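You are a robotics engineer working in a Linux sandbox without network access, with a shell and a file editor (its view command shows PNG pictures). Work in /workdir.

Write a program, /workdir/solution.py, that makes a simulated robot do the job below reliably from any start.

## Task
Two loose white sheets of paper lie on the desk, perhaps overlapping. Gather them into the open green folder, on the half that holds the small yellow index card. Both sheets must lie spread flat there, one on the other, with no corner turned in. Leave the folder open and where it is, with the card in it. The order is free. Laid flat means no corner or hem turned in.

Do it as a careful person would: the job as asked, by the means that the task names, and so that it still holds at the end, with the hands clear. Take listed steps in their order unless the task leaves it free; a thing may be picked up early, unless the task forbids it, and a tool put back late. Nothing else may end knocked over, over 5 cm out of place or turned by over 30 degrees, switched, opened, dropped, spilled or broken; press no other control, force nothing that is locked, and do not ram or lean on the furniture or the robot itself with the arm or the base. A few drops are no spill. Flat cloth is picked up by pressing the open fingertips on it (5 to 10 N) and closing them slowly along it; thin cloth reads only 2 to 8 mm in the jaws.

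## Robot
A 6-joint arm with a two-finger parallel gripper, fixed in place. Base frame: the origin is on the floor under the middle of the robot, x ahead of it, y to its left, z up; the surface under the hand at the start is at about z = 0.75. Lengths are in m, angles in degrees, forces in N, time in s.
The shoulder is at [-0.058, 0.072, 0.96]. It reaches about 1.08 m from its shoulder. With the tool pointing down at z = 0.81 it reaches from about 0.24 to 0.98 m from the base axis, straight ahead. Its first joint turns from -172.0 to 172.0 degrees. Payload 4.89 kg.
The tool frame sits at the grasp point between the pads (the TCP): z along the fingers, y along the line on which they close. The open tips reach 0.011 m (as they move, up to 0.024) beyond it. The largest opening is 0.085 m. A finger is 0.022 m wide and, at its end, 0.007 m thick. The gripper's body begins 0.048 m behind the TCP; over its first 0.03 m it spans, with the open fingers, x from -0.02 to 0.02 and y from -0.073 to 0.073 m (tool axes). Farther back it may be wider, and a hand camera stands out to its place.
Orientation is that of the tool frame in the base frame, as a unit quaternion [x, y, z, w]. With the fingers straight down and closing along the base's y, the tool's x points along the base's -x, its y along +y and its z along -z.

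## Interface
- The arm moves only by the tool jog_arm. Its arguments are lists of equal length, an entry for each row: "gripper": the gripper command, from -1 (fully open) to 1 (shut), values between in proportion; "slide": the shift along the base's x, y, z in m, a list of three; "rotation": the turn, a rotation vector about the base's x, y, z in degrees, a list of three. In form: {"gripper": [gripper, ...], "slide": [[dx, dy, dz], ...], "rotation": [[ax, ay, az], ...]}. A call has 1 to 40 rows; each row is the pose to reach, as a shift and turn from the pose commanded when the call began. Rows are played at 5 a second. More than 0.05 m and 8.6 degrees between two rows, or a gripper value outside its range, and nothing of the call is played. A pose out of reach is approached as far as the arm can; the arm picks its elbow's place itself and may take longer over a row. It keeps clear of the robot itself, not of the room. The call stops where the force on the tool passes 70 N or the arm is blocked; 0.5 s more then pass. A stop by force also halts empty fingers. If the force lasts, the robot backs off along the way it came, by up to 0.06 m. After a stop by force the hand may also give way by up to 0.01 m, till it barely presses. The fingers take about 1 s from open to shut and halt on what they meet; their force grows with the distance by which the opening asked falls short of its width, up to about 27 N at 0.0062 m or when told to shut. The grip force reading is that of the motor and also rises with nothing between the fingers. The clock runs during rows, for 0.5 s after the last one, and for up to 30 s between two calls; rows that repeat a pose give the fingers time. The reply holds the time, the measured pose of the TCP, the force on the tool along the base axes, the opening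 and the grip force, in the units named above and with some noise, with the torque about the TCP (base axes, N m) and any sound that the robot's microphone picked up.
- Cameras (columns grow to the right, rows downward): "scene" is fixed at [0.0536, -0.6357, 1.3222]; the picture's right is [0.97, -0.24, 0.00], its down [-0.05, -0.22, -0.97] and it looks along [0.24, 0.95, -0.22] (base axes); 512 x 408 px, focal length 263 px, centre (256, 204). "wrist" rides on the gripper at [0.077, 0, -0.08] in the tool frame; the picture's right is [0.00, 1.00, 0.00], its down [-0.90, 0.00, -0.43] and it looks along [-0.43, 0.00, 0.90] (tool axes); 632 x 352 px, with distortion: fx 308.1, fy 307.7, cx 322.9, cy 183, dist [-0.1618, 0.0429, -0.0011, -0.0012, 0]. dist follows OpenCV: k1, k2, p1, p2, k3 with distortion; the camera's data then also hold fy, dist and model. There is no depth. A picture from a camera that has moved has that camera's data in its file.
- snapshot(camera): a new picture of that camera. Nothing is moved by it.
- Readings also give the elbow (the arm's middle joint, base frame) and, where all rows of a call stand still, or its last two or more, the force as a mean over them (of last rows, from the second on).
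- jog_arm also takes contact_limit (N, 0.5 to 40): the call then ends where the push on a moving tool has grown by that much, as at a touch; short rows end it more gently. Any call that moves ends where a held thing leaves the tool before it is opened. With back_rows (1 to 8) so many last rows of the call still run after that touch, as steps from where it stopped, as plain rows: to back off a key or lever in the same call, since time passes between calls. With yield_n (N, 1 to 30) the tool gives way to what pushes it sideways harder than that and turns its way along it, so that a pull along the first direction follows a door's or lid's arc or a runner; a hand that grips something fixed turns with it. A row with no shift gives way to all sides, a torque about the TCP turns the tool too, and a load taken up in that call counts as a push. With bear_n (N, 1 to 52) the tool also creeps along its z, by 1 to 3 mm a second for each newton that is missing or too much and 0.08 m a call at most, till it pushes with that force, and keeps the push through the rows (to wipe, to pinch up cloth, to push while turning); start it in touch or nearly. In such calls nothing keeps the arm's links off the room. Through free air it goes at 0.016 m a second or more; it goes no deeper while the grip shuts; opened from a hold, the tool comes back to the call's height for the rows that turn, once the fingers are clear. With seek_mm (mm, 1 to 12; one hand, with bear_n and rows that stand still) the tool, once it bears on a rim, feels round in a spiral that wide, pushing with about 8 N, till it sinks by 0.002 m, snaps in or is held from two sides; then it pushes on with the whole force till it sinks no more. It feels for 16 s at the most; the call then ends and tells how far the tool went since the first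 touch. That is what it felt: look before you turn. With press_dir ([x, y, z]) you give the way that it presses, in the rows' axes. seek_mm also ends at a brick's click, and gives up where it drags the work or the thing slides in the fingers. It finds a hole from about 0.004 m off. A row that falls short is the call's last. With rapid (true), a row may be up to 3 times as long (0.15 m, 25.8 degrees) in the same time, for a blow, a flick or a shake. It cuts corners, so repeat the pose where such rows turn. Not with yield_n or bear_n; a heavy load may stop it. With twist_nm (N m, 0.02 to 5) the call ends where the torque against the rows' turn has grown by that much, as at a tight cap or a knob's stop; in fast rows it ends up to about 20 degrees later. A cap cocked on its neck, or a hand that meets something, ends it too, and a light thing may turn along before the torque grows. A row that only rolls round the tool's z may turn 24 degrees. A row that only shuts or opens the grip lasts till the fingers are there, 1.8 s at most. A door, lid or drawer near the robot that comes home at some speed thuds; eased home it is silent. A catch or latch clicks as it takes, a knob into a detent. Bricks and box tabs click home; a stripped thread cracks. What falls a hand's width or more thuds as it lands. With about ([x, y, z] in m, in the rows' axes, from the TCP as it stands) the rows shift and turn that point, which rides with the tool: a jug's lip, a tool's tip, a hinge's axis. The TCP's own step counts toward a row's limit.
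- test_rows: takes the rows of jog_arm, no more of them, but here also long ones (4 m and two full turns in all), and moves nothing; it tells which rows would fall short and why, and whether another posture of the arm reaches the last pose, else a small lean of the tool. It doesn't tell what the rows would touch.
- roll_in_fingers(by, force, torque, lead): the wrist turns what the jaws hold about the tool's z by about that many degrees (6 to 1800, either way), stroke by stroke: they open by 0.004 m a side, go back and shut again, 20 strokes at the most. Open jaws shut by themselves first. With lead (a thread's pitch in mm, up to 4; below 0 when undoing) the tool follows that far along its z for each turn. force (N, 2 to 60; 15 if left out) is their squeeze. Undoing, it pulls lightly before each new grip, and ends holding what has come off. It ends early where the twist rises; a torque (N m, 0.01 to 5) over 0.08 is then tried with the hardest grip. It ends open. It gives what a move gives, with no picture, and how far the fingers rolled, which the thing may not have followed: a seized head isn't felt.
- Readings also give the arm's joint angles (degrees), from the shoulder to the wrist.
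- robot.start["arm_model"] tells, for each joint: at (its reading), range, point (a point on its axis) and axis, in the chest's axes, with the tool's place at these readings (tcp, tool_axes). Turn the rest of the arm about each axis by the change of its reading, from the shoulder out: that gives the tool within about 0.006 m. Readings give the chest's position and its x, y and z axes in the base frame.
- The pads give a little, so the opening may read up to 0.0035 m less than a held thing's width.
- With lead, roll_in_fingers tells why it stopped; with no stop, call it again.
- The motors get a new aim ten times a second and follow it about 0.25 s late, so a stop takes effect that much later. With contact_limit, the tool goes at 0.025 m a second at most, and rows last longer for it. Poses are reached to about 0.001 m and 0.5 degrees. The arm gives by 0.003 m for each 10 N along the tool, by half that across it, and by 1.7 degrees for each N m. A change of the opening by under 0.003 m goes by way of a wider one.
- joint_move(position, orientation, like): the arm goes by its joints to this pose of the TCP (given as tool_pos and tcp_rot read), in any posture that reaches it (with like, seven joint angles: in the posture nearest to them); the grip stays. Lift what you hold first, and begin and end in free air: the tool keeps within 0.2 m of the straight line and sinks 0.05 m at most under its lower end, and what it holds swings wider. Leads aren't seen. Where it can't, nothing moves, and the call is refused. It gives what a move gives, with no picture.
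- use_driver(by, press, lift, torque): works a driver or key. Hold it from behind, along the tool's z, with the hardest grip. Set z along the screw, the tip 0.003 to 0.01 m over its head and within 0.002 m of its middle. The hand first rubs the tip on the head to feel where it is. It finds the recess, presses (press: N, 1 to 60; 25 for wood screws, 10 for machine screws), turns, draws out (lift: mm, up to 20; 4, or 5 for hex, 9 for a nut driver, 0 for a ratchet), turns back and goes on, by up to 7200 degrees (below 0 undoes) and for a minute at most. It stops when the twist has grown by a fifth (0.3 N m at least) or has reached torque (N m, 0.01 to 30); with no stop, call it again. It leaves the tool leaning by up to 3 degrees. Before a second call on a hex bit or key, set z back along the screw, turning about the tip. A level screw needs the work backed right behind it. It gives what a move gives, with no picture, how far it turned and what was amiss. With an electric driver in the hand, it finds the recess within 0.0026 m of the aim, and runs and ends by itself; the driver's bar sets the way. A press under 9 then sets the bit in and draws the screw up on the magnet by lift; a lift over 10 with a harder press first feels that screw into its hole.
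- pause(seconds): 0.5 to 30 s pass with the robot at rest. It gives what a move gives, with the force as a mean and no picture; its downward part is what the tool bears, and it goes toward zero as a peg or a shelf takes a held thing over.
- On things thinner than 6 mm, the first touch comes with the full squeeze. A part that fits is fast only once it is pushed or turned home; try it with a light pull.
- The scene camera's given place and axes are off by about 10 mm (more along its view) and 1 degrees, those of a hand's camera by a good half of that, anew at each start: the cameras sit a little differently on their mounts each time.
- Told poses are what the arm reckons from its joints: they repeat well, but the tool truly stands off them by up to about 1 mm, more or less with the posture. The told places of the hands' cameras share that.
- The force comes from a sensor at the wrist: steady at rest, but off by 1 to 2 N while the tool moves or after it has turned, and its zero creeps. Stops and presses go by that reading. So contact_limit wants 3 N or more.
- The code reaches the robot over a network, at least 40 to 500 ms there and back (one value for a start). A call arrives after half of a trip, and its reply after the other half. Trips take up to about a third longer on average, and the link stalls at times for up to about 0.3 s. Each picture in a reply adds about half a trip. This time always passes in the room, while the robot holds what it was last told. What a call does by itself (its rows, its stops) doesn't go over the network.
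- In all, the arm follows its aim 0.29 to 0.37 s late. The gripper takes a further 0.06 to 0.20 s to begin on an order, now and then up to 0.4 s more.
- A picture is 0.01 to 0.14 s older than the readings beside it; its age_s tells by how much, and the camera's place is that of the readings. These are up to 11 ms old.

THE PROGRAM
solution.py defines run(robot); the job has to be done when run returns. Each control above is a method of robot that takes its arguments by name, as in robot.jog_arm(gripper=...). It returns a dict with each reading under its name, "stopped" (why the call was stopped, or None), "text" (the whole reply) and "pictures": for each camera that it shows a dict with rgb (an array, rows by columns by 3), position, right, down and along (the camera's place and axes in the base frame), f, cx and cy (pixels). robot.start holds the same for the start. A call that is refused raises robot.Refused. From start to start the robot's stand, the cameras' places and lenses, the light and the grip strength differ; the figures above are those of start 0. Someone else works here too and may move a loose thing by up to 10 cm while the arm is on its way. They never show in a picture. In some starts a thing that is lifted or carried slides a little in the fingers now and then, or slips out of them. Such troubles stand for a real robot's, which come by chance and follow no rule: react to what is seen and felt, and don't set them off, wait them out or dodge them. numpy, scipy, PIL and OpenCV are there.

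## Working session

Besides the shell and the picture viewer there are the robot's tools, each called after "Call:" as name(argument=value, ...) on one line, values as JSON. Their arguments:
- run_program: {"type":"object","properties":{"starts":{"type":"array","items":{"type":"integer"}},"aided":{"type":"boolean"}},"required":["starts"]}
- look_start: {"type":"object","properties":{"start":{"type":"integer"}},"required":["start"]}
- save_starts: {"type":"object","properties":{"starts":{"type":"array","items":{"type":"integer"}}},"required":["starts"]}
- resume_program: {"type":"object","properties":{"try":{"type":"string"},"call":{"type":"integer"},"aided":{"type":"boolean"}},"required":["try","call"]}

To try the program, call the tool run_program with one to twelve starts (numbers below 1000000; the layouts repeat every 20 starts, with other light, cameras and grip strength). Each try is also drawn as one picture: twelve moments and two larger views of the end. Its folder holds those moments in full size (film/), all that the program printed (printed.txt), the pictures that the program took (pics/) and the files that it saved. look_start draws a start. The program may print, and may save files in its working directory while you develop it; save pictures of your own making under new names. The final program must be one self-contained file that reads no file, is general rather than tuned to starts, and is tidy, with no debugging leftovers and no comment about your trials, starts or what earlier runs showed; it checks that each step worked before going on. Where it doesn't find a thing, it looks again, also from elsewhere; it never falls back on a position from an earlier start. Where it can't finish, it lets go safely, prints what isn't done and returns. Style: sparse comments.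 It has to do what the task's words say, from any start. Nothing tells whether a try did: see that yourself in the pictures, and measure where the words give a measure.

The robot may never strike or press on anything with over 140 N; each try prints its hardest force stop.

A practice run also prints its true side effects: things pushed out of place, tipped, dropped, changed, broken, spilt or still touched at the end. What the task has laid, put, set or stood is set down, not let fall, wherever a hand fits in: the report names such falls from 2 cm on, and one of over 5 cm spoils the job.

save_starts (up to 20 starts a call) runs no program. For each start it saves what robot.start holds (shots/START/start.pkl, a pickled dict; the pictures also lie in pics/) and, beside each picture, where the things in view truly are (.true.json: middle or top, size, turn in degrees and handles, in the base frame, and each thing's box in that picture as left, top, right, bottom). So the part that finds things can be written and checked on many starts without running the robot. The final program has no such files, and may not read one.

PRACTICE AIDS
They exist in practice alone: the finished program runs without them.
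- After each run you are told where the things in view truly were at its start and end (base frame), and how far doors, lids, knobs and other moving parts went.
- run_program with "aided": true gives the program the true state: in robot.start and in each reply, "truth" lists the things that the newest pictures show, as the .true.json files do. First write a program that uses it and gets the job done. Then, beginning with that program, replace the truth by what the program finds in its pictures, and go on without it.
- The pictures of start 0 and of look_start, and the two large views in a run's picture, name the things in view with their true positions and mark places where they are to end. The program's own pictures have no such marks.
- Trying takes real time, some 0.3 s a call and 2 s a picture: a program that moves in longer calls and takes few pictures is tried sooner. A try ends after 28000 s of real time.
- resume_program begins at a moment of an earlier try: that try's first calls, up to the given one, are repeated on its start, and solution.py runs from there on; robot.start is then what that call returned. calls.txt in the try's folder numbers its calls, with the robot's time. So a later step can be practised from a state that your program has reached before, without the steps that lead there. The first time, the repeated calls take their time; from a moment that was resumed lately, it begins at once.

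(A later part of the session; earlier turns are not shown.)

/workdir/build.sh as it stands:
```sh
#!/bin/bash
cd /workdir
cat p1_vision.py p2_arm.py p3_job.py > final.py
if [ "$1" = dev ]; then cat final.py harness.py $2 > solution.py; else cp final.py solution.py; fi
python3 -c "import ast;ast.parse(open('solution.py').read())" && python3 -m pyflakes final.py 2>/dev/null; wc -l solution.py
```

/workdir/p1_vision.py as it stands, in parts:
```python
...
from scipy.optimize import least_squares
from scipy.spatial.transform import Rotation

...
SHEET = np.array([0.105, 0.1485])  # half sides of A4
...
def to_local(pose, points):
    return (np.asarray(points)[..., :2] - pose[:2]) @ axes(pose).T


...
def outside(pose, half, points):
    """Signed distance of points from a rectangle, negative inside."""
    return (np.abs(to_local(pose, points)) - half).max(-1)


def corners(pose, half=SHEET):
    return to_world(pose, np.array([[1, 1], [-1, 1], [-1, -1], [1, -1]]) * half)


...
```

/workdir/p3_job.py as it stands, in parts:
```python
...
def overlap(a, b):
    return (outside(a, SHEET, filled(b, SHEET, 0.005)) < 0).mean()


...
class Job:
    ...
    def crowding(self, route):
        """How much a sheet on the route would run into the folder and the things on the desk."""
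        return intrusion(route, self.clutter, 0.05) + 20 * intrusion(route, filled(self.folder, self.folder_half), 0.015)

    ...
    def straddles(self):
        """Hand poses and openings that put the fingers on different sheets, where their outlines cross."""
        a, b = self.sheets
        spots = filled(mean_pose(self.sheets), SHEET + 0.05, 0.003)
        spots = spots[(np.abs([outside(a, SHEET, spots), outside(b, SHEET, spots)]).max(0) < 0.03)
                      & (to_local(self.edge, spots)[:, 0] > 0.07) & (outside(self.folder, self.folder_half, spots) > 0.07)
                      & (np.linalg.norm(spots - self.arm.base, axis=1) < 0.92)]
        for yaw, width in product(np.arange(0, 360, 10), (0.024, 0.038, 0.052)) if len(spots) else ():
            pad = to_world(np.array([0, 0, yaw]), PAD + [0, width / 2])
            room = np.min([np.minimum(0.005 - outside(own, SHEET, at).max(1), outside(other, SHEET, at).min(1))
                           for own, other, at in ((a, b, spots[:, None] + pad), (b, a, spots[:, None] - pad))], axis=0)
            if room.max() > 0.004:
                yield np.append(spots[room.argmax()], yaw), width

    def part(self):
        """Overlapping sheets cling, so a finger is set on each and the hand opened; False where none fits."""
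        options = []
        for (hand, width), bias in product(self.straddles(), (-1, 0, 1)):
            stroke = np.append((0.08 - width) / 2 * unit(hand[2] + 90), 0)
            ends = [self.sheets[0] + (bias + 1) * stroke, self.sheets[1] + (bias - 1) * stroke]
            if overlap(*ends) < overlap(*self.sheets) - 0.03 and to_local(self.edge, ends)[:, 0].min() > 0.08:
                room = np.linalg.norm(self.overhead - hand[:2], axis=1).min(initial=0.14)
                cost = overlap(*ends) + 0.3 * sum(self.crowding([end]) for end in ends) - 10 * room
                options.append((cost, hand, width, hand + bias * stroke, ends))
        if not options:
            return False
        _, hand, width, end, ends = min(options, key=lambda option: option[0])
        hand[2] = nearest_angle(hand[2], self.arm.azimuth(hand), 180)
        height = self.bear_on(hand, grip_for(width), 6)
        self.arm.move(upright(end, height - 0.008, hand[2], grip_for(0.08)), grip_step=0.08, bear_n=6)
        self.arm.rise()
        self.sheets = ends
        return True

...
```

```bash
cd /workdir && cut -c1-190 runs/016_start22/log.txt | grep -v '^    test' | head -150
```

```text
survey []
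    #1 t=235.6 14 [0.558, -0.0429, 1.2002] F [0.6, -0.2, 0.5] op 0.0852 j [-20, -1, 0, 82, 81, 90, -16]    
  pic 0 #2  S(0.6115 0.0525 64.7) top 0.752 op 1.00 S(0.6035 -0.0220 43.6) top 0.751 op 1.00 fold [0.295, 0.648] -38.0
    #3 t=239.2 14 [0.4929, 0.2502, 1.2] F [0.9, 0.5, 1.2] op 0.0852 j [14, -1, 0, 82, 82, 90, -15]    
  pic 1 #4  S(0.6115 0.0525 64.7) top 0.752 op 1.00 S(0.6035 -0.0220 43.6) top 0.751 op 1.00 fold [0.295, 0.648] -38.0
    #5 t=242.9 14 [0.2707, 0.4533, 1.2] F [1.5, 0.2, 1.7] op 0.0852 j [50, -1, 0, 82, 82, 90, -16]    
  pic 2 #6  S(0.6115 0.0525 64.7) top 0.752 op 1.00 S(0.6035 -0.0220 43.6) top 0.751 op 1.00 fold [0.295, 0.648] -38.0
    #7 t=246.5 14 [-0.0276, 0.4923, 1.2] F [2.1, 0.2, 1.8] op 0.0852 j [85, -1, 0, 82, 82, 90, -16]    
  pic 3 #8  S(0.6115 0.0525 64.7) top 0.752 op 1.00 S(0.6035 -0.0220 43.6) top 0.751 op 1.00 fold [0.295, 0.648] -38.0
measure_folder []
    #10 t=250.8 16 [0.1552, 0.6788, 1.1303] F [1.2, 0.3, 1.0] op 0.0852 j [71, 25, 0, 61, 86, 90, 19]    
  pic 4 #11  S(0.6115 0.0525 64.7) top 0.752 op 1.00 S(0.6035 -0.0220 43.6) top 0.751 op 1.00 fold [0.295, 0.648] -38.0 card [0.295, 0.648] -64.0
    #13 t=255.7 20 [0.2597, 0.6676, 1.0702] F [0.1, 0.5, 0.1] op 0.0852 j [62, 27, 0, 66, 93, 90, 101]    
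  pic 5 #14  S(0.6115 0.0525 64.7) top 0.752 op 1.00 S(0.6035 -0.0220 43.6) top 0.751 op 1.00 fold [0.295, 0.648] -38.0 card [0.295, 0.648] -64.0
    misfit m=0.005: 0.00000
  est (0.6038 -0.0211 43.9) (0.6118 0.0534 64.7) target (0.2944 0.6479 -38.3) edge (0.2277 0.1685 45.1)
inspect_folder []
    #16 t=261.5 20 [0.1581, 0.6833, 1.1294] F [1.4, -0.2, 1.4] op 0.0852 j [71, 26, 0, 60, 86, 90, 19]    
  pic 6 #17  S(0.6115 0.0525 64.7) top 0.752 op 1.00 S(0.6035 -0.0220 43.6) top 0.751 op 1.00 fold [0.295, 0.648] -38.0 card [0.295, 0.648] -64.0
  est (0.6038 -0.0211 43.9) (0.6118 0.0534 64.7) target (0.2945 0.6479 -38.3) edge (0.2277 0.1685 45.1)
fetch [0]
    #22 t=268.0 27 [0.5416, -0.0188, 1.1501] F [0.2, 0.3, 1.0] op 0.0852 j [-18, -4, 0, 93, 89, 90, -16]    
  pic 7 #23  S(0.6115 0.0525 64.7) top 0.752 op 1.00 S(0.6035 -0.0220 43.6) top 0.751 op 1.00 fold [0.295, 0.648] -38.0
track [0]
    misfit m=0.005: 0.00000
  est (0.6039 -0.0211 43.8) (0.6114 0.0532 64.8) target (0.2945 0.6479 -38.3) edge (0.2277 0.1685 45.1)
part []
    #24 t=271.5 12 [0.7456, -0.0144, 0.93] F [-3.5, -2.6, 1.1] op 0.0524 j [-13, 30, 0, 84, 115, 89, -22]    
  pic 8 #25  S(0.6115 0.0525 64.7) top 0.752 op 1.00 S(0.6035 -0.0220 43.6) top 0.751 op 1.00 fold [0.295, 0.648] -38.0
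    misfit m=0.012: 0.00000
    #26 t=273.9 8 [0.7468, -0.0129, 0.7905] F [-0.2, 0.0, 1.2] op 0.0524 j [-12, 40, 0, 89, 129, 91, -22]    
    #27 t=276.0 8 [0.7472, -0.0133, 0.771] F [0.7, 0.6, 0.6] op 0.0524 j [-12, 42, 0, 90, 132, 90, -22] {'contact_limit': 3} stopped in row 8: the force on the tool changed by as much as was
    #28 t=277.2 3 [0.747, -0.0134, 0.7708] F [1.1, -0.1, 5.8] op 0.0528 j [-12, 42, 0, 90, 132, 90, -22] {'bear_n': 6}   
    #29 t=280.1 11 [0.7437, -0.0007, 0.763] F [-0.2, -1.1, 6.8] op 0.0804 j [-11, 42, 0, 91, 133, 90, -22] {'bear_n': 6}   
    #30 t=281.8 5 [0.743, -0.0004, 0.7829] F [0.5, 0.4, -0.6] op 0.08 j [-11, 40, 0, 91, 131, 90, -22]    
    #31 t=283.4 5 [0.7428, -0.0002, 0.8775] F [-2.4, 0.6, -1.9] op 0.08 j [-11, 33, 0, 88, 121, 90, -22]    
inspect_folder []
    #33 t=287.3 15 [0.4493, 0.3868, 1.0122] F [1.1, -0.1, 0.2] op 0.0848 j [31, 8, 0, 100, 109, 90, -2]    
    #34 t=290.9 15 [0.1582, 0.6828, 1.1277] F [1.4, -0.7, 0.5] op 0.0848 j [71, 26, 0, 60, 85, 90, 19]    
  pic 9 #35  S(0.6060 0.0788 64.6) top 0.751 op 1.00 S(0.6030 -0.0223 43.2) top 0.751 op 1.00 fold [0.295, 0.648] -38.0 card [0.295, 0.648] -64.0
  est (0.6039 -0.0211 43.8) (0.6065 0.0808 64.8) target (0.2946 0.6476 -38.3) edge (0.2277 0.1685 45.1)
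fetch [0]
    #40 t=297.5 27 [0.5422, -0.0181, 1.1498] F [-0.4, 0.7, -0.8] op 0.0848 j [-18, -4, 0, 93, 89, 90, -16]    
  pic 10 #41  S(0.6060 0.0788 64.6) top 0.751 op 1.00 S(0.6030 -0.0223 43.2) top 0.751 op 1.00 fold [0.295, 0.648] -38.0
track [0]
    misfit m=0.005: 0.00000
  est (0.6037 -0.0210 43.3) (0.6058 0.0799 64.8) target (0.2946 0.6476 -38.3) edge (0.2277 0.1685 45.1)
part []
    #42 t=300.9 12 [0.4541, 0.043, 0.9301] F [0.9, -0.1, -0.1] op 0.038 j [-14, -8, 0, 130, 122, 90, -13]    
  pic 11 #43  S(0.6060 0.0788 64.6) top 0.751 op 1.00 S(0.6030 -0.0223 43.2) top 0.751 op 1.00 fold [0.295, 0.648] -38.0
    misfit m=0.012: 0.00000
    #44 t=303.3 8 [0.4534, 0.0428, 0.7899] F [0.5, 0.1, -0.1] op 0.038 j [-14, 12, 0, 140, 152, 90, -14]    
    #45 t=305.2 7 [0.4548, 0.0425, 0.7734] F [-0.3, -0.2, 3.4] op 0.038 j [-14, 15, 0, 140, 155, 90, -14] {'contact_limit': 3} stopped in row 6: the force on the tool changed by as much as w
    #46 t=306.4 3 [0.4545, 0.0424, 0.7733] F [0.6, 0.6, 6.6] op 0.038 j [-14, 15, 0, 140, 155, 90, -14] {'bear_n': 6}   
    #47 t=310.1 15 [0.4546, 0.0637, 0.763] F [-0.7, -1.2, 5.7] op 0.0808 j [-10, 17, 0, 140, 157, 90, -10] {'bear_n': 6}   
    #48 t=311.7 5 [0.4539, 0.0637, 0.7837] F [-0.2, -0.2, -0.4] op 0.0804 j [-10, 13, 0, 139, 152, 90, -10]    
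    #49 t=313.4 5 [0.4536, 0.0639, 0.8789] F [-0.7, -0.2, -0.1] op 0.0804 j [-10, -2, 0, 134, 132, 90, -10]    
inspect_folder []
    #51 t=319.3 26 [0.1579, 0.6831, 1.1284] F [0.4, -0.1, 1.0] op 0.0844 j [71, 26, 0, 60, 86, 90, 19]    
  pic 12 #52  S(0.6065 0.1050 62.2) top 0.751 op 1.00 S(0.6025 -0.0235 42.5) top 0.751 op 1.00 fold [0.295, 0.648] -38.0 card [0.295, 0.648] -64.0
  est (0.6037 -0.0210 43.3) (0.6058 0.1219 64.8) target (0.2945 0.6475 -38.3) edge (0.2277 0.1685 45.1)
fetch [0]
    #57 t=326.0 27 [0.5414, -0.0186, 1.1502] F [0.1, 0.4, -0.5] op 0.0844 j [-18, -4, 0, 92, 88, 90, -16]    
  pic 13 #58  S(0.6065 0.1050 62.2) top 0.751 op 1.00 S(0.6025 -0.0235 42.5) top 0.751 op 1.00 fold [0.295, 0.648] -38.0
track [0]
    misfit m=0.005: 0.00000
  est (0.6029 -0.0223 42.5) (0.6066 0.1062 62.4) target (0.2945 0.6475 -38.3) edge (0.2277 0.1685 45.1)
part []
    #59 t=329.4 12 [0.4678, 0.0573, 0.9299] F [0.2, 0.6, -0.2] op 0.0236 j [-11, -6, 0, 128, 123, 90, -21]    
  pic 14 #60  S(0.6065 0.1050 62.2) top 0.751 op 1.00 S(0.6025 -0.0235 42.5) top 0.751 op 1.00 fold [0.295, 0.648] -38.0
    misfit m=0.012: 0.00000
    #61 t=331.9 8 [0.4679, 0.0572, 0.7903] F [0.5, 0.1, 0.4] op 0.0236 j [-11, 13, 0, 137, 150, 90, -21]    
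    #62 t=333.7 8 [0.4676, 0.0572, 0.7745] F [-0.6, -0.2, 1.7] op 0.0236 j [-11, 16, 0, 138, 154, 90, -21] {'contact_limit': 3} stopped in row 6: the force on the tool changed by as much as 
    #63 t=335.0 3 [0.4678, 0.0572, 0.7745] F [-1.6, -0.1, 6.1] op 0.0236 j [-11, 16, 0, 138, 154, 90, -21] {'bear_n': 6}   
    #64 t=339.4 19 [0.4631, 0.0845, 0.7635] F [-1.1, -1.2, 6.4] op 0.0804 j [-7, 18, 0, 138, 156, 90, -17] {'bear_n': 6}   
    #65 t=341.2 5 [0.4626, 0.085, 0.7831] F [-0.5, -0.1, -0.5] op 0.08 j [-7, 14, 0, 138, 152, 90, -17]    
    #66 t=342.9 5 [0.4627, 0.0848, 0.8777] F [0.1, -0.4, -0.2] op 0.08 j [-7, 0, 0, 132, 132, 90, -17]    
inspect_folder []
    #68 t=348.4 24 [0.1584, 0.6828, 1.1283] F [0.2, 0.2, 0.0] op 0.084 j [71, 26, 0, 60, 86, 90, 19]    
  pic 15 #69  S(0.5995 0.1495 61.5) top 0.751 op 1.00 S(0.6030 -0.0238 42.0) top 0.751 op 1.00 fold [0.295, 0.648] -38.0 card [0.295, 0.648] -64.0
  est (0.6029 -0.0223 42.5) (0.5969 0.1614 62.4) target (0.2943 0.6478 -38.3) edge (0.2277 0.1685 45.1)
fetch [0]
    #74 t=354.9 27 [0.5403, -0.0205, 1.1501] F [-0.2, 0.4, -1.1] op 0.084 j [-18, -4, 0, 93, 89, 90, -16]    
  pic 16 #75  S(0.5995 0.1495 61.5) top 0.751 op 1.00 S(0.6030 -0.0238 42.0) top 0.751 op 1.00 fold [0.295, 0.648] -38.0
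track [0]
    misfit m=0.005: 0.00000
  est (0.6029 -0.0225 42.1) (0.5992 0.1502 61.7) target (0.2943 0.6478 -38.3) edge (0.2277 0.1685 45.1)
part []
    #76 t=358.3 12 [0.4939, 0.0842, 0.93] F [-1.2, 0.2, 0.0] op 0.0236 j [-7, -1, 0, 124, 123, 90, -16]    
  pic 17 #77  S(0.5995 0.1495 61.5) top 0.751 op 1.00 S(0.6030 -0.0238 42.0) top 0.751 op 1.00 fold [0.295, 0.648] -38.0
    misfit m=0.012: 0.00000
    #78 t=360.7 8 [0.493, 0.0841, 0.7897] F [-0.4, -0.6, 0.2] op 0.0236 j [-7, 16, 0, 133, 149, 90, -17]    
    #79 t=362.5 7 [0.4937, 0.084, 0.7749] F [0.4, 0.5, 0.0] op 0.0236 j [-7, 19, 0, 133, 152, 90, -17] {'contact_limit': 3} stopped in row 6: the force on the tool changed by as much as was 
    #80 t=363.8 3 [0.494, 0.0839, 0.7746] F [-1.4, 0.7, 5.6] op 0.0236 j [-7, 19, 0, 133, 152, 90, -17] {'bear_n': 6}   
    #81 t=368.2 19 [0.4888, 0.1113, 0.7632] F [-1.2, 0.1, 5.3] op 0.0808 j [-3, 21, 0, 133, 154, 90, -13] {'bear_n': 6}   
    #82 t=369.9 5 [0.4886, 0.1112, 0.7837] F [0.1, 0.6, -0.5] op 0.08 j [-3, 17, 0, 133, 150, 90, -13]    
    #83 t=371.5 5 [0.4887, 0.1114, 0.8782] F [0.1, 0.4, -0.1] op 0.08 j [-3, 4, 0, 128, 132, 90, -13]    
inspect_folder []
    #85 t=377.1 24 [0.1576, 0.6832, 1.1279] F [1.2, 0.3, 0.6] op 0.084 j [71, 26, 0, 60, 86, 90, 19]    
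  pic 18 #86  S(0.5940 0.1920 59.6) top 0.751 op 1.00 S(0.6040 -0.0225 41.5) top 0.751 op 1.00 fold [0.295, 0.648] -38.0 card [0.295, 0.648] -64.0
  est (0.6029 -0.0225 42.1) (0.5895 0.2053 61.7) target (0.2949 0.6477 -38.3) edge (0.2277 0.1685 45.1)
fetch [0]
    #91 t=383.6 27 [0.5411, -0.0203, 1.1506] F [-0.6, 0.6, -0.1] op 0.084 j [-19, -4, 0, 93, 89, 90, -16]    
  pic 19 #92  S(0.5940 0.1920 59.6) top 0.751 op 1.00 S(0.6040 -0.0225 41.5) top 0.751 op 1.00 fold [0.295, 0.648] -38.0
track [0]
    misfit m=0.005: 0.00000
  est (0.6042 -0.0214 41.7) (0.5936 0.1927 59.6) target (0.2949 0.6477 -38.3) edge (0.2277 0.1685 45.1)
part []
    #93 t=387.1 12 [0.5233, 0.109, 0.9295] F [-0.3, -0.1, 0.0] op 0.0236 j [-3, 4, 0, 119, 122, 90, -3]    
  pic 20 #94  S(0.5940 0.1920 59.6) top 0.751 op 1.00 S(0.6040 -0.0225 41.5) top 0.751 op 1.00 fold [0.295, 0.648] -38.0
    misfit m=0.012: 0.00000
    #95 t=389.5 8 [0.5238, 0.1092, 0.7901] F [-0.6, 0.5, -0.8] op 0.0236 j [-3, 20, 0, 127, 147, 90, -3]    
    #96 t=391.4 8 [0.524, 0.1091, 0.7747] F [0.2, -0.3, 2.5] op 0.024 j [-3, 22, 0, 128, 150, 90, -3] {'contact_limit': 3} stopped in row 7: the force on the tool changed by as much as was a
    #97 t=392.6 3 [0.5236, 0.1091, 0.7746] F [0.6, -0.3, 5.5] op 0.024 j [-3, 22, 0, 128, 150, 90, -3] {'bear_n': 6}   
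    #98 t=397.1 19 [0.5237, 0.1367, 0.7632] F [-0.8, -1.0, 8.1] op 0.0812 j [0, 24, 0, 127, 151, 90, 0] {'bear_n': 6}   
    #99 t=398.8 5 [0.5232, 0.137, 0.7824] F [0.8, -0.6, 0.0] op 0.0804 j [0, 21, 0, 126, 148, 90, 0]    
    #100 t=400.4 5 [0.5228, 0.1373, 0.8779] F [0.4, -0.3, 0.4] op 0.0804 j [0, 9, 0, 122, 131, 90, 0]    
inspect_folder []
    #102 t=405.9 24 [0.1581, 0.6835, 1.1272] F [1.2, -0.1, 1.6] op 0.0848 j [71, 26, 0, 60, 86, 90, 19]    
  pic 21 #103  S(0.5945 0.2405 58.7) top 0.751 op 1.00 S(0.6035 -0.0233 41.2) top 0.751 op 1.00 fold [0.295, 0.648] -38.0 card [0.295, 0.648] -64.0
  est (0.6042 -0.0214 41.7) (0.5936 0.2487 59.6) target (0.2944 0.6477 -38.3) edge (0.2277 0.1685 45.1)
fetch [0]
    #108 t=412.4 27 [0.5427, -0.0195, 1.15] F [-0.1, 0.4, 0.4] op 0.0848 j [-18, -4, 0, 92, 89, 90, -16]    
  pic 22 #109  S(0.5945 0.2405 58.7) top 0.751 op 1.00 S(0.6035 -0.0233 41.2) top 0.751 op 1.00 fold [0.295, 0.648] -38.0
track [0]
    misfit m=0.005: 0.00000
  est (0.6035 -0.0220 41.2) (0.5941 0.2412 58.8) target (0.2944 0.6477 -38.3) edge (0.2277 0.1685 45.1)
slide [[0], [[0.604, -0.022, 41.231], [0.553, -0.071, 45.127]], 6]
    #110 t=416.2 14 [0.6033, -0.0217, 0.9307] F [-0.8, -0.3, -0.5] op 0.0432 j [-17, 12, 0, 109, 122, 90, 32]    
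  pic 23 #111  S(0.5945 0.2405 58.7) top 0.751 op 1.00 S(0.6035 -0.0233 41.2) top 0.751 op 1.00 fold [0.295, 0.648] -38.0
    misfit m=0.012: 0.00000
    #112 t=418.6 8 [0.6032, -0.0221, 0.7899] F [-0.2, 0.2, -0.3] op 0.0432 j [-17, 26, 0, 116, 143, 90, 32]    
    #113 t=420.4 7 [0.6036, -0.0221, 0.7728] F [0.2, -0.5, 1.2] op 0.0432 j [-17, 28, 0, 116, 144, 90, 32] {'contact_limit': 3} stopped in row 6: the force on the tool changed by as much as 
    #114 t=421.7 3 [0.6038, -0.0222, 0.7727] F [-0.9, -0.2, 5.1] op 0.0432 j [-17, 28, 0, 116, 144, 90, 32] {'bear_n': 6}   
    #115 t=424.0 8 [0.5543, -0.0709, 0.7726] F [-0.2, 1.3, 7.0] op 0.0432 j [-24, 24, 0, 124, 148, 90, 21] {'bear_n': 6}   
    #116 t=425.2 3 [0.5531, -0.0709, 0.7823] F [-1.2, -0.4, -0.6] op 0.0432 j [-24, 23, 0, 124, 147, 90, 21]    
    #117 t=426.9 5 [0.5529, -0.0709, 0.8781] F [-0.1, 0.1, -0.2] op 0.0432 j [-24, 11, 0, 120, 131, 90, 21]    
    #119 t=431.6 20 [0.5291, -0.0951, 1.0474] F [1.2, -0.1, 1.1] op 0.0852 j [-28, -3, 0, 107, 104, 90, -73]    
  pic 24 #120  S(0.5933 0.2380 57.9) top 0.751 op 1.00 S(0.5540 -0.0717 45.1) top 0.751 op 1.00 fold [0.295, 0.648] -38.0
track [0]
    misfit m=0.005: 0.00000
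  est (0.5545 -0.0708 45.3) (0.5930 0.2386 58.1) target (0.2944 0.6477 -38.3) edge (0.2277 0.1685 45.1)
take [[0.554, -0.071, 45.304]]
    #121 t=437.7 26 [0.4385, -0.188, 0.7903] F [0.3, -2.2, -1.0] op 0.0512 j [-61, 29, 0, 115, 97, 64, -41]    
    #122 t=439.1 4 [0.442, -0.1846, 0.7564] F [0.2, -2.3, -1.2] op 0.0512 j [-61, 34, 0, 116, 103, 63, -40]    
    #123 t=441.6 9 [0.4961, -0.1298, 0.7564] F [0.5, -2.4, -1.2] op 0.0512 j [-52, 34, 0, 116, 107, 57, -33]    
    #124 t=443.3 5 [0.4958, -0.1297, 0.7933] F [-0.4, -2.6, -0.3] op 0.0512 j [-52, 29, 0, 115, 102, 57, -33]    
    #125 t=446.3 12 [0.4864, -0.1392, 0.7903] F [0.5, -2.2, -0.6] op 0.0016 j [-54, 30, 0, 115, 101, 58, -34]    
lay []
    #126 t=451.4 22 [0.5657, -0.0157, 0.798] F [0.4, -1.7, -1.6] op 0.0012 j [-38, 41, 0, 146, 220, 47, 69]    
```

View /workdir/runs/016_start22/film.png

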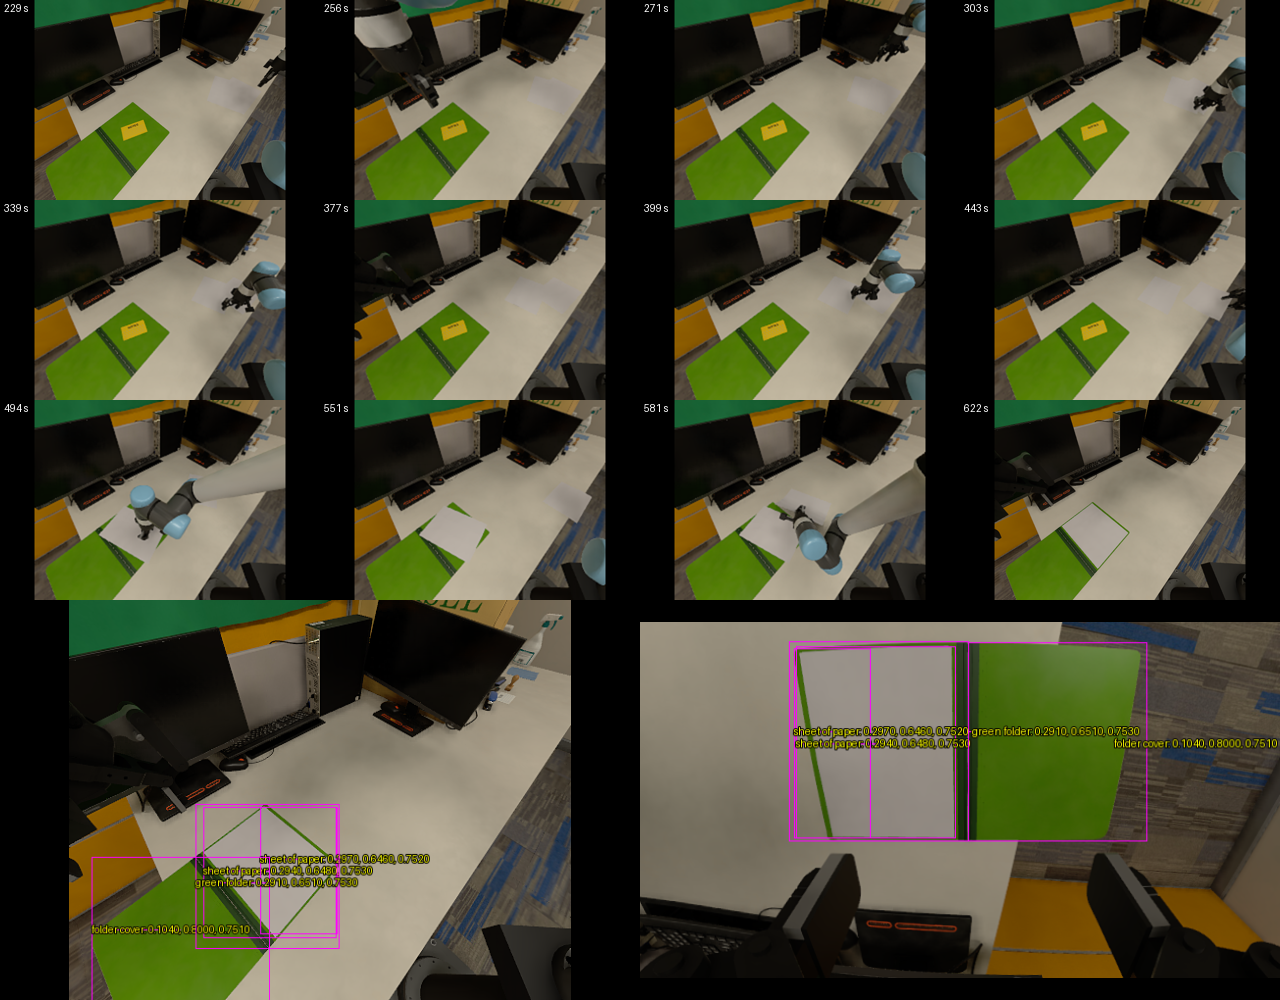

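```bash
cd /workdir && python3 - <<'EOF'
s=open('p3_job.py').read()
def rep(a,b):
    global s
    assert s.count(a)==1,(s.count(a),a)
    s=s.replace(a,b)
rep("""        spots = spots[(np.abs([outside(a, SHEET, spots), outside(b, SHEET, spots)]).max(0) < 0.03)
                      & (to_local(self.edge, spots)[:, 0] > 0.07) & (outside(self.folder, self.folder_half, spots) > 0.07)
                      & (np.linalg.norm(spots - self.arm.base, axis=1) < 0.92)]
""","""        spots = spots[np.abs([outside(a, SHEET, spots), outside(b, SHEET, spots)]).max(0) < 0.03]
        spots = spots[(outside(self.folder, self.folder_half, spots) > 0.07)
                      & (cdist(spots, self.overhead).min(1, initial=1) > 0.1)
                      & (np.linalg.norm(spots - self.arm.base, axis=1) < 0.92)]
""")
rep("""            if overlap(*ends) < overlap(*self.sheets) - 0.03 and to_local(self.edge, ends)[:, 0].min() > 0.08:
                room = np.linalg.norm(self.overhead - hand[:2], axis=1).min(initial=0.14)
                cost = overlap(*ends) + 0.3 * sum(self.crowding([end]) for end in ends) - 10 * room
                options.append((cost, hand, width, hand + bias * stroke, ends))
""","""            fingers = corners(hand + bias * stroke, [0.011, 0.047])
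            if (overlap(*ends) < overlap(*self.sheets) - 0.03 and to_local(self.edge, ends)[:, 0].min() > 0.08
                    and to_local(self.edge, fingers)[:, 0].min() > 0.01):
                cost = overlap(*ends) + 0.3 * sum(self.crowding([end]) for end in ends)
                options.append((cost, hand, width, hand + bias * stroke, ends))
""")
open('p3_job.py','w').write(s)
s=open('p1_vision.py').read()
rep("from scipy.spatial.transform","from scipy.spatial.distance import cdist\nfrom scipy.spatial.transform")
open('p1_vision.py','w').write(s)
EOF
./build.sh dev; cut -c1-190 runs/016_start22/log.txt | grep -v '^    test' | tail -n +151 | grep -v '^    #' | cut -c1-170
```

```text
1056 solution.py
  pic 25 #129  S(0.6315 0.2265 74.8) top 0.751 op 1.00 S(0.4622 0.4908 -23.5) top 0.805 op 0.97 fold [0.295, 0.648] -38.0 card [0.295, 0.648] -64.0
    misfit m=0.006: 0.00000
    trailing [-0.0027 -0.0025  0.1257]
let_go []
inspect_folder []
  pic 26 #140  S(0.6315 0.2265 74.8) top 0.751 op 1.00 S(0.2930 0.6480 -23.3) top 0.754 op 1.00 fold [0.295, 0.648] -38.0 card [0.295, 0.648] -64.0
track [0]
    misfit m=0.005: 0.00000
  est (0.2924 0.6481 -23.2) (0.5930 0.2386 58.1) target (0.2944 0.6477 -38.3) edge (0.2273 0.1680 45.1)
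  est (0.2924 0.6481 -23.2) (0.5930 0.2386 58.1) target (0.2944 0.6477 -38.3) edge (0.2273 0.1680 45.1)
slide [[0], [[0.292, 0.648, -23.165], [0.294, 0.648, -22.255]], 3.5]
  pic 27 #145  S(0.6315 0.2265 74.8) top 0.751 op 1.00 S(0.2930 0.6480 -23.3) top 0.754 op 1.00 fold [0.295, 0.648] -38.0 card [0.295, 0.648] -64.0
    misfit m=0.012: 0.00000
inspect_folder []
  pic 28 #154  S(0.6315 0.2265 74.8) top 0.751 op 1.00 S(0.2950 0.6470 -22.4) top 0.754 op 1.00 fold [0.295, 0.648] -38.0 card [0.295, 0.648] -64.0
track [0]
    misfit m=0.005: 0.00000
  est (0.2943 0.6473 -22.6) (0.5930 0.2386 58.1) target (0.2944 0.6476 -38.3) edge (0.2273 0.1680 45.1)
  est (0.2943 0.6473 -22.6) (0.5930 0.2386 58.1) target (0.2944 0.6476 -38.3) edge (0.2273 0.1680 45.1)
fetch [1]
  pic 29 #160  S(0.6315 0.2265 74.8) top 0.751 op 1.00 S(0.2950 0.6470 -22.4) top 0.754 op 1.00 fold [0.295, 0.648] -38.0
track [1]
    misfit m=0.005: 0.00000
  est (0.2943 0.6473 -22.6) (0.6312 0.2274 74.9) target (0.2944 0.6476 -38.3) edge (0.2273 0.1680 45.1)
slide [[1], [[0.631, 0.227, 74.929], [0.631, 0.227, 74.929], [0.598, -0.018, 74.929], [0.602, -0.022, 45.107]], 6]
  pic 30 #162  S(0.6315 0.2265 74.8) top 0.751 op 1.00 S(0.2950 0.6470 -22.4) top 0.754 op 1.00 fold [0.295, 0.648] -38.0
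    misfit m=0.012: 0.00000
  pic 31 #171  S(0.6020 -0.0240 45.0) top 0.751 op 1.00 S(0.2950 0.6470 -22.4) top 0.754 op 1.00 fold [0.295, 0.648] -38.0
track [1]
    misfit m=0.005: 0.00008
  est (0.2943 0.6473 -22.6) (0.6025 -0.0226 45.1) target (0.2944 0.6476 -38.3) edge (0.2273 0.1680 45.1)
slide [[1], [[0.602, -0.023, 45.092], [0.554, -0.071, 45.139]], 6]
  pic 32 #173  S(0.6020 -0.0240 45.0) top 0.751 op 1.00 S(0.2950 0.6470 -22.4) top 0.754 op 1.00 fold [0.295, 0.648] -38.0
    misfit m=0.012: 0.00000
  pic 33 #182  S(0.5530 -0.0722 45.1) top 0.751 op 1.00 S(0.2950 0.6470 -22.4) top 0.754 op 1.00 fold [0.295, 0.648] -38.0
track [1]
    misfit m=0.005: 0.00000
  est (0.2943 0.6473 -22.6) (0.5535 -0.0711 45.2) target (0.2944 0.6476 -38.3) edge (0.2280 0.1689 45.1)
take [[0.553, -0.071, 45.155]]
lay []
  pic 34 #191  S(0.4612 0.4912 -23.3) top 0.806 op 0.97 S(0.2950 0.6470 -22.4) top 0.754 op 1.00 fold [0.295, 0.648] -38.0 card [0.295, 0.648] -64.0
    misfit m=0.006: 0.00000
    trailing [-0.0037 -0.0019 -0.18  ]
let_go []
inspect_folder []
  pic 35 #202  S(0.2923 0.6482 -22.8) top 0.755 op 1.00 S(0.2950 0.6470 -22.4) top 0.754 op 1.00 fold [0.295, 0.648] -38.0 card [0.295, 0.648] -64.0
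track [0, 1]
    misfit m=0.005: 0.00000
  est (0.2914 0.6497 -22.9) (0.2947 0.6472 -22.6) target (0.2947 0.6479 -38.2) edge (0.2272 0.1680 45.1)
  est (0.2914 0.6497 -22.9) (0.2947 0.6472 -22.6) target (0.2947 0.6479 -38.2) edge (0.2272 0.1680 45.1)
slide [[0, 1], [[0.293, 0.648, -22.737], [0.295, 0.648, -38.244]], 3.5]
  pic 36 #207  S(0.2923 0.6482 -22.8) top 0.755 op 1.00 S(0.2950 0.6470 -22.4) top 0.754 op 1.00 fold [0.295, 0.648] -38.0 card [0.295, 0.648] -64.0
    misfit m=0.012: 0.00000
inspect_folder []
  pic 37 #216  S(0.2943 0.6475 -38.5) top 0.755 op 1.00 S(0.2970 0.6458 -38.1) top 0.754 op 1.00 fold [0.295, 0.648] -38.0 card [0.295, 0.649] -64.0
track [0, 1]
    misfit m=0.005: 0.00000
  est (0.2930 0.6482 -38.4) (0.2961 0.6458 -38.0) target (0.2942 0.6476 -38.3) edge (0.2272 0.1680 45.1)
  est (0.2930 0.6482 -38.4) (0.2961 0.6458 -38.0) target (0.2942 0.6476 -38.3) edge (0.2272 0.1680 45.1)
```

Call:
resume_program(try="012_start22", call=107, aided=true)

```text
start 22: the program ran to its end; ended at 527 s after 167 calls; force stops 0; side effects: none; picture: runs/017_start22/film.png
truly, at the start (base frame, m): sheet of paper middle [0.633, 0.47, 0.751], its own corners [[0.455, 0.433, 0.75], [0.608, 0.29, 0.75], [0.811, 0.508, 0.752], [0.657, 0.651, 0.751]], 100% lying open; open folder top [0.372, 0.679, 0.751], turned -19.0 degrees; sheet of paper middle [0.778, 0.323, 0.751], its own corners [[0.601, 0.285, 0.75], [0.756, 0.143, 0.75], [0.956, 0.362, 0.751], [0.801, 0.504, 0.752]], 100% lying open; right monitor power key middle [0.824, 0.024, 0.866], slid to -0.0 (shut 0.0, open 0.002); right monitor brighter key middle [0.844, 0.041, 0.867], slid to -0.0 (shut 0.0, open 0.002); right monitor dimmer key middle [0.86, 0.055,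 0.868], slid to -0.0 (shut 0.0, open 0.002)
truly, at the end (base frame, m): sheet of paper middle [0.294, 0.646, 0.753], its own corners [[0.118, 0.599, 0.752], [0.28, 0.465, 0.752], [0.47, 0.694, 0.753], [0.308, 0.828, 0.753]], 100% lying open; open folder top [0.295, 0.648, 0.751], turned -38.0 degrees; sheet of paper middle [0.296, 0.646, 0.752], its own corners [[0.122, 0.594, 0.751], [0.288, 0.465, 0.751], [0.47, 0.699, 0.752], [0.304, 0.828, 0.751]], 100% lying open; green folder middle [0.291, 0.651, 0.753], turned -38.0 degrees; folder cover middle [0.104, 0.8, 0.751], turned to 180.0 degrees (shut 0.0, open 180.0)
truly, parts that move: right monitor power key slides from 0 (shut) to 2 (open) mm: -0 at the start, -0 to -0 on the way, -0 at the end; right monitor brighter key slides from 0 (shut) to 2 (open) mm: -0 at the start, -0 to -0 on the way, -0 at the end; right monitor dimmer key slides from 0 (shut) to 2 (open) mm: -0 at the start, -0 to -0 on the way, -0 at the end; folder cover turns from 0 (shut) to 180 (open) degrees: 180 at the start, 180 to 180 on the way, 180 at the end; left monitor screen turns from 0 (shut) to 12 (open) degrees: 0 at the start, 0 to 0 on the way, 0 at the end; left monitor dimmer key slides from 0 (shut) to 2 (open) mm: -0 at the start, -0 to -0 on the way, -0 at the end; right monitor screen turns from 0 (shut) to 12 (open) degrees: 1.6 at the start, 1.6 to 1.6 on the way, 1.6 at the end; left mouse right button slides from 0 (shut) to 1 (open) mm: -0 at the start, -0 to -0 on the way, -0 at the end
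Setback: a sheet is not where it was expected.
Both sheets lie in the folder.
```

```bash
cd /workdir && grep -v '^    test' runs/017_start22/log.txt | grep -v '^    #' | sed 's/ top 0.7.. op 1.00//g; s/fold \[.*//; s/target.*//' | cut -c1-150 | grep -n -B14 -A22 TROUBLE | head -80
```

```text
23-  pic 9 #34  S(0.5595 0.0025 65.8) S(0.5530 -0.0720 44.6) 
24-track [0, 1]
25-    misfit m=0.005: 0.00000
26-  est (0.5536 -0.0711 44.8) (0.5599 0.0032 65.7) 
27-take [[0.554, -0.071, 44.809]]
28-lay []
29-  pic 10 #43  S(0.5333 0.5112 -4.6) S(0.4615 0.4915 -24.4) top 0.805 op 0.97 
30-    misfit m=0.006: 0.00000
31-    trailing None
32-let_go []
33-inspect_folder []
34-  pic 11 #54  S(0.3710 0.6655 -6.0) S(0.2925 0.6490 -23.3) 
35-track [0, 1]
36-    misfit m=0.005: 0.01657
37:!! TROUBLE in track a sheet is not where it was expected
38-  est (0.2945 0.6478 -22.3) (0.2945 0.6478 -22.3) 
39:!! TROUBLE in inspect_folder a sheet is not where it was expected
40-  est (0.2945 0.6478 -22.3) (0.2945 0.6478 -22.3) 
41-let_go []
42-survey []
43-  pic 12 #58  S(0.3710 0.6655 -6.0) S(0.2925 0.6490 -23.3) 
44-  pic 13 #60  S(0.3710 0.6655 -6.0) S(0.2925 0.6490 -23.3) 
45-  pic 14 #62  S(0.3710 0.6655 -6.0) S(0.2925 0.6490 -23.3) 
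46-    misfit m=0.005: 0.00000
47-  est (0.2909 0.6498 -23.0) (0.3703 0.6663 -6.1) 
48-inspect_folder []
49-  pic 15 #65  S(0.3710 0.6655 -6.0) S(0.2925 0.6490 -23.3) 
50-track [0, 1]
51-    misfit m=0.005: 0.00000
52-  est (0.2913 0.6495 -23.1) (0.3707 0.6658 -6.3) 
53-  est (0.2913 0.6495 -23.1) (0.3707 0.6658 -6.3) 
54-slide [[0], [[0.291, 0.649, 156.912], [0.294, 0.648, 157.722]], 3.5]
55-  pic 16 #70  S(0.3710 0.6655 -6.0) S(0.2925 0.6490 -23.3) 
56-    misfit m=0.012: 0.00000
57-inspect_folder []
58-  pic 17 #79  S(0.3730 0.6640 -5.2) S(0.2950 0.6465 -22.4) 
59-track [0, 1]
60-    misfit m=0.005: 0.00000
61-  est (0.2942 0.6468 -22.3) (0.3735 0.6644 -5.5) 
```

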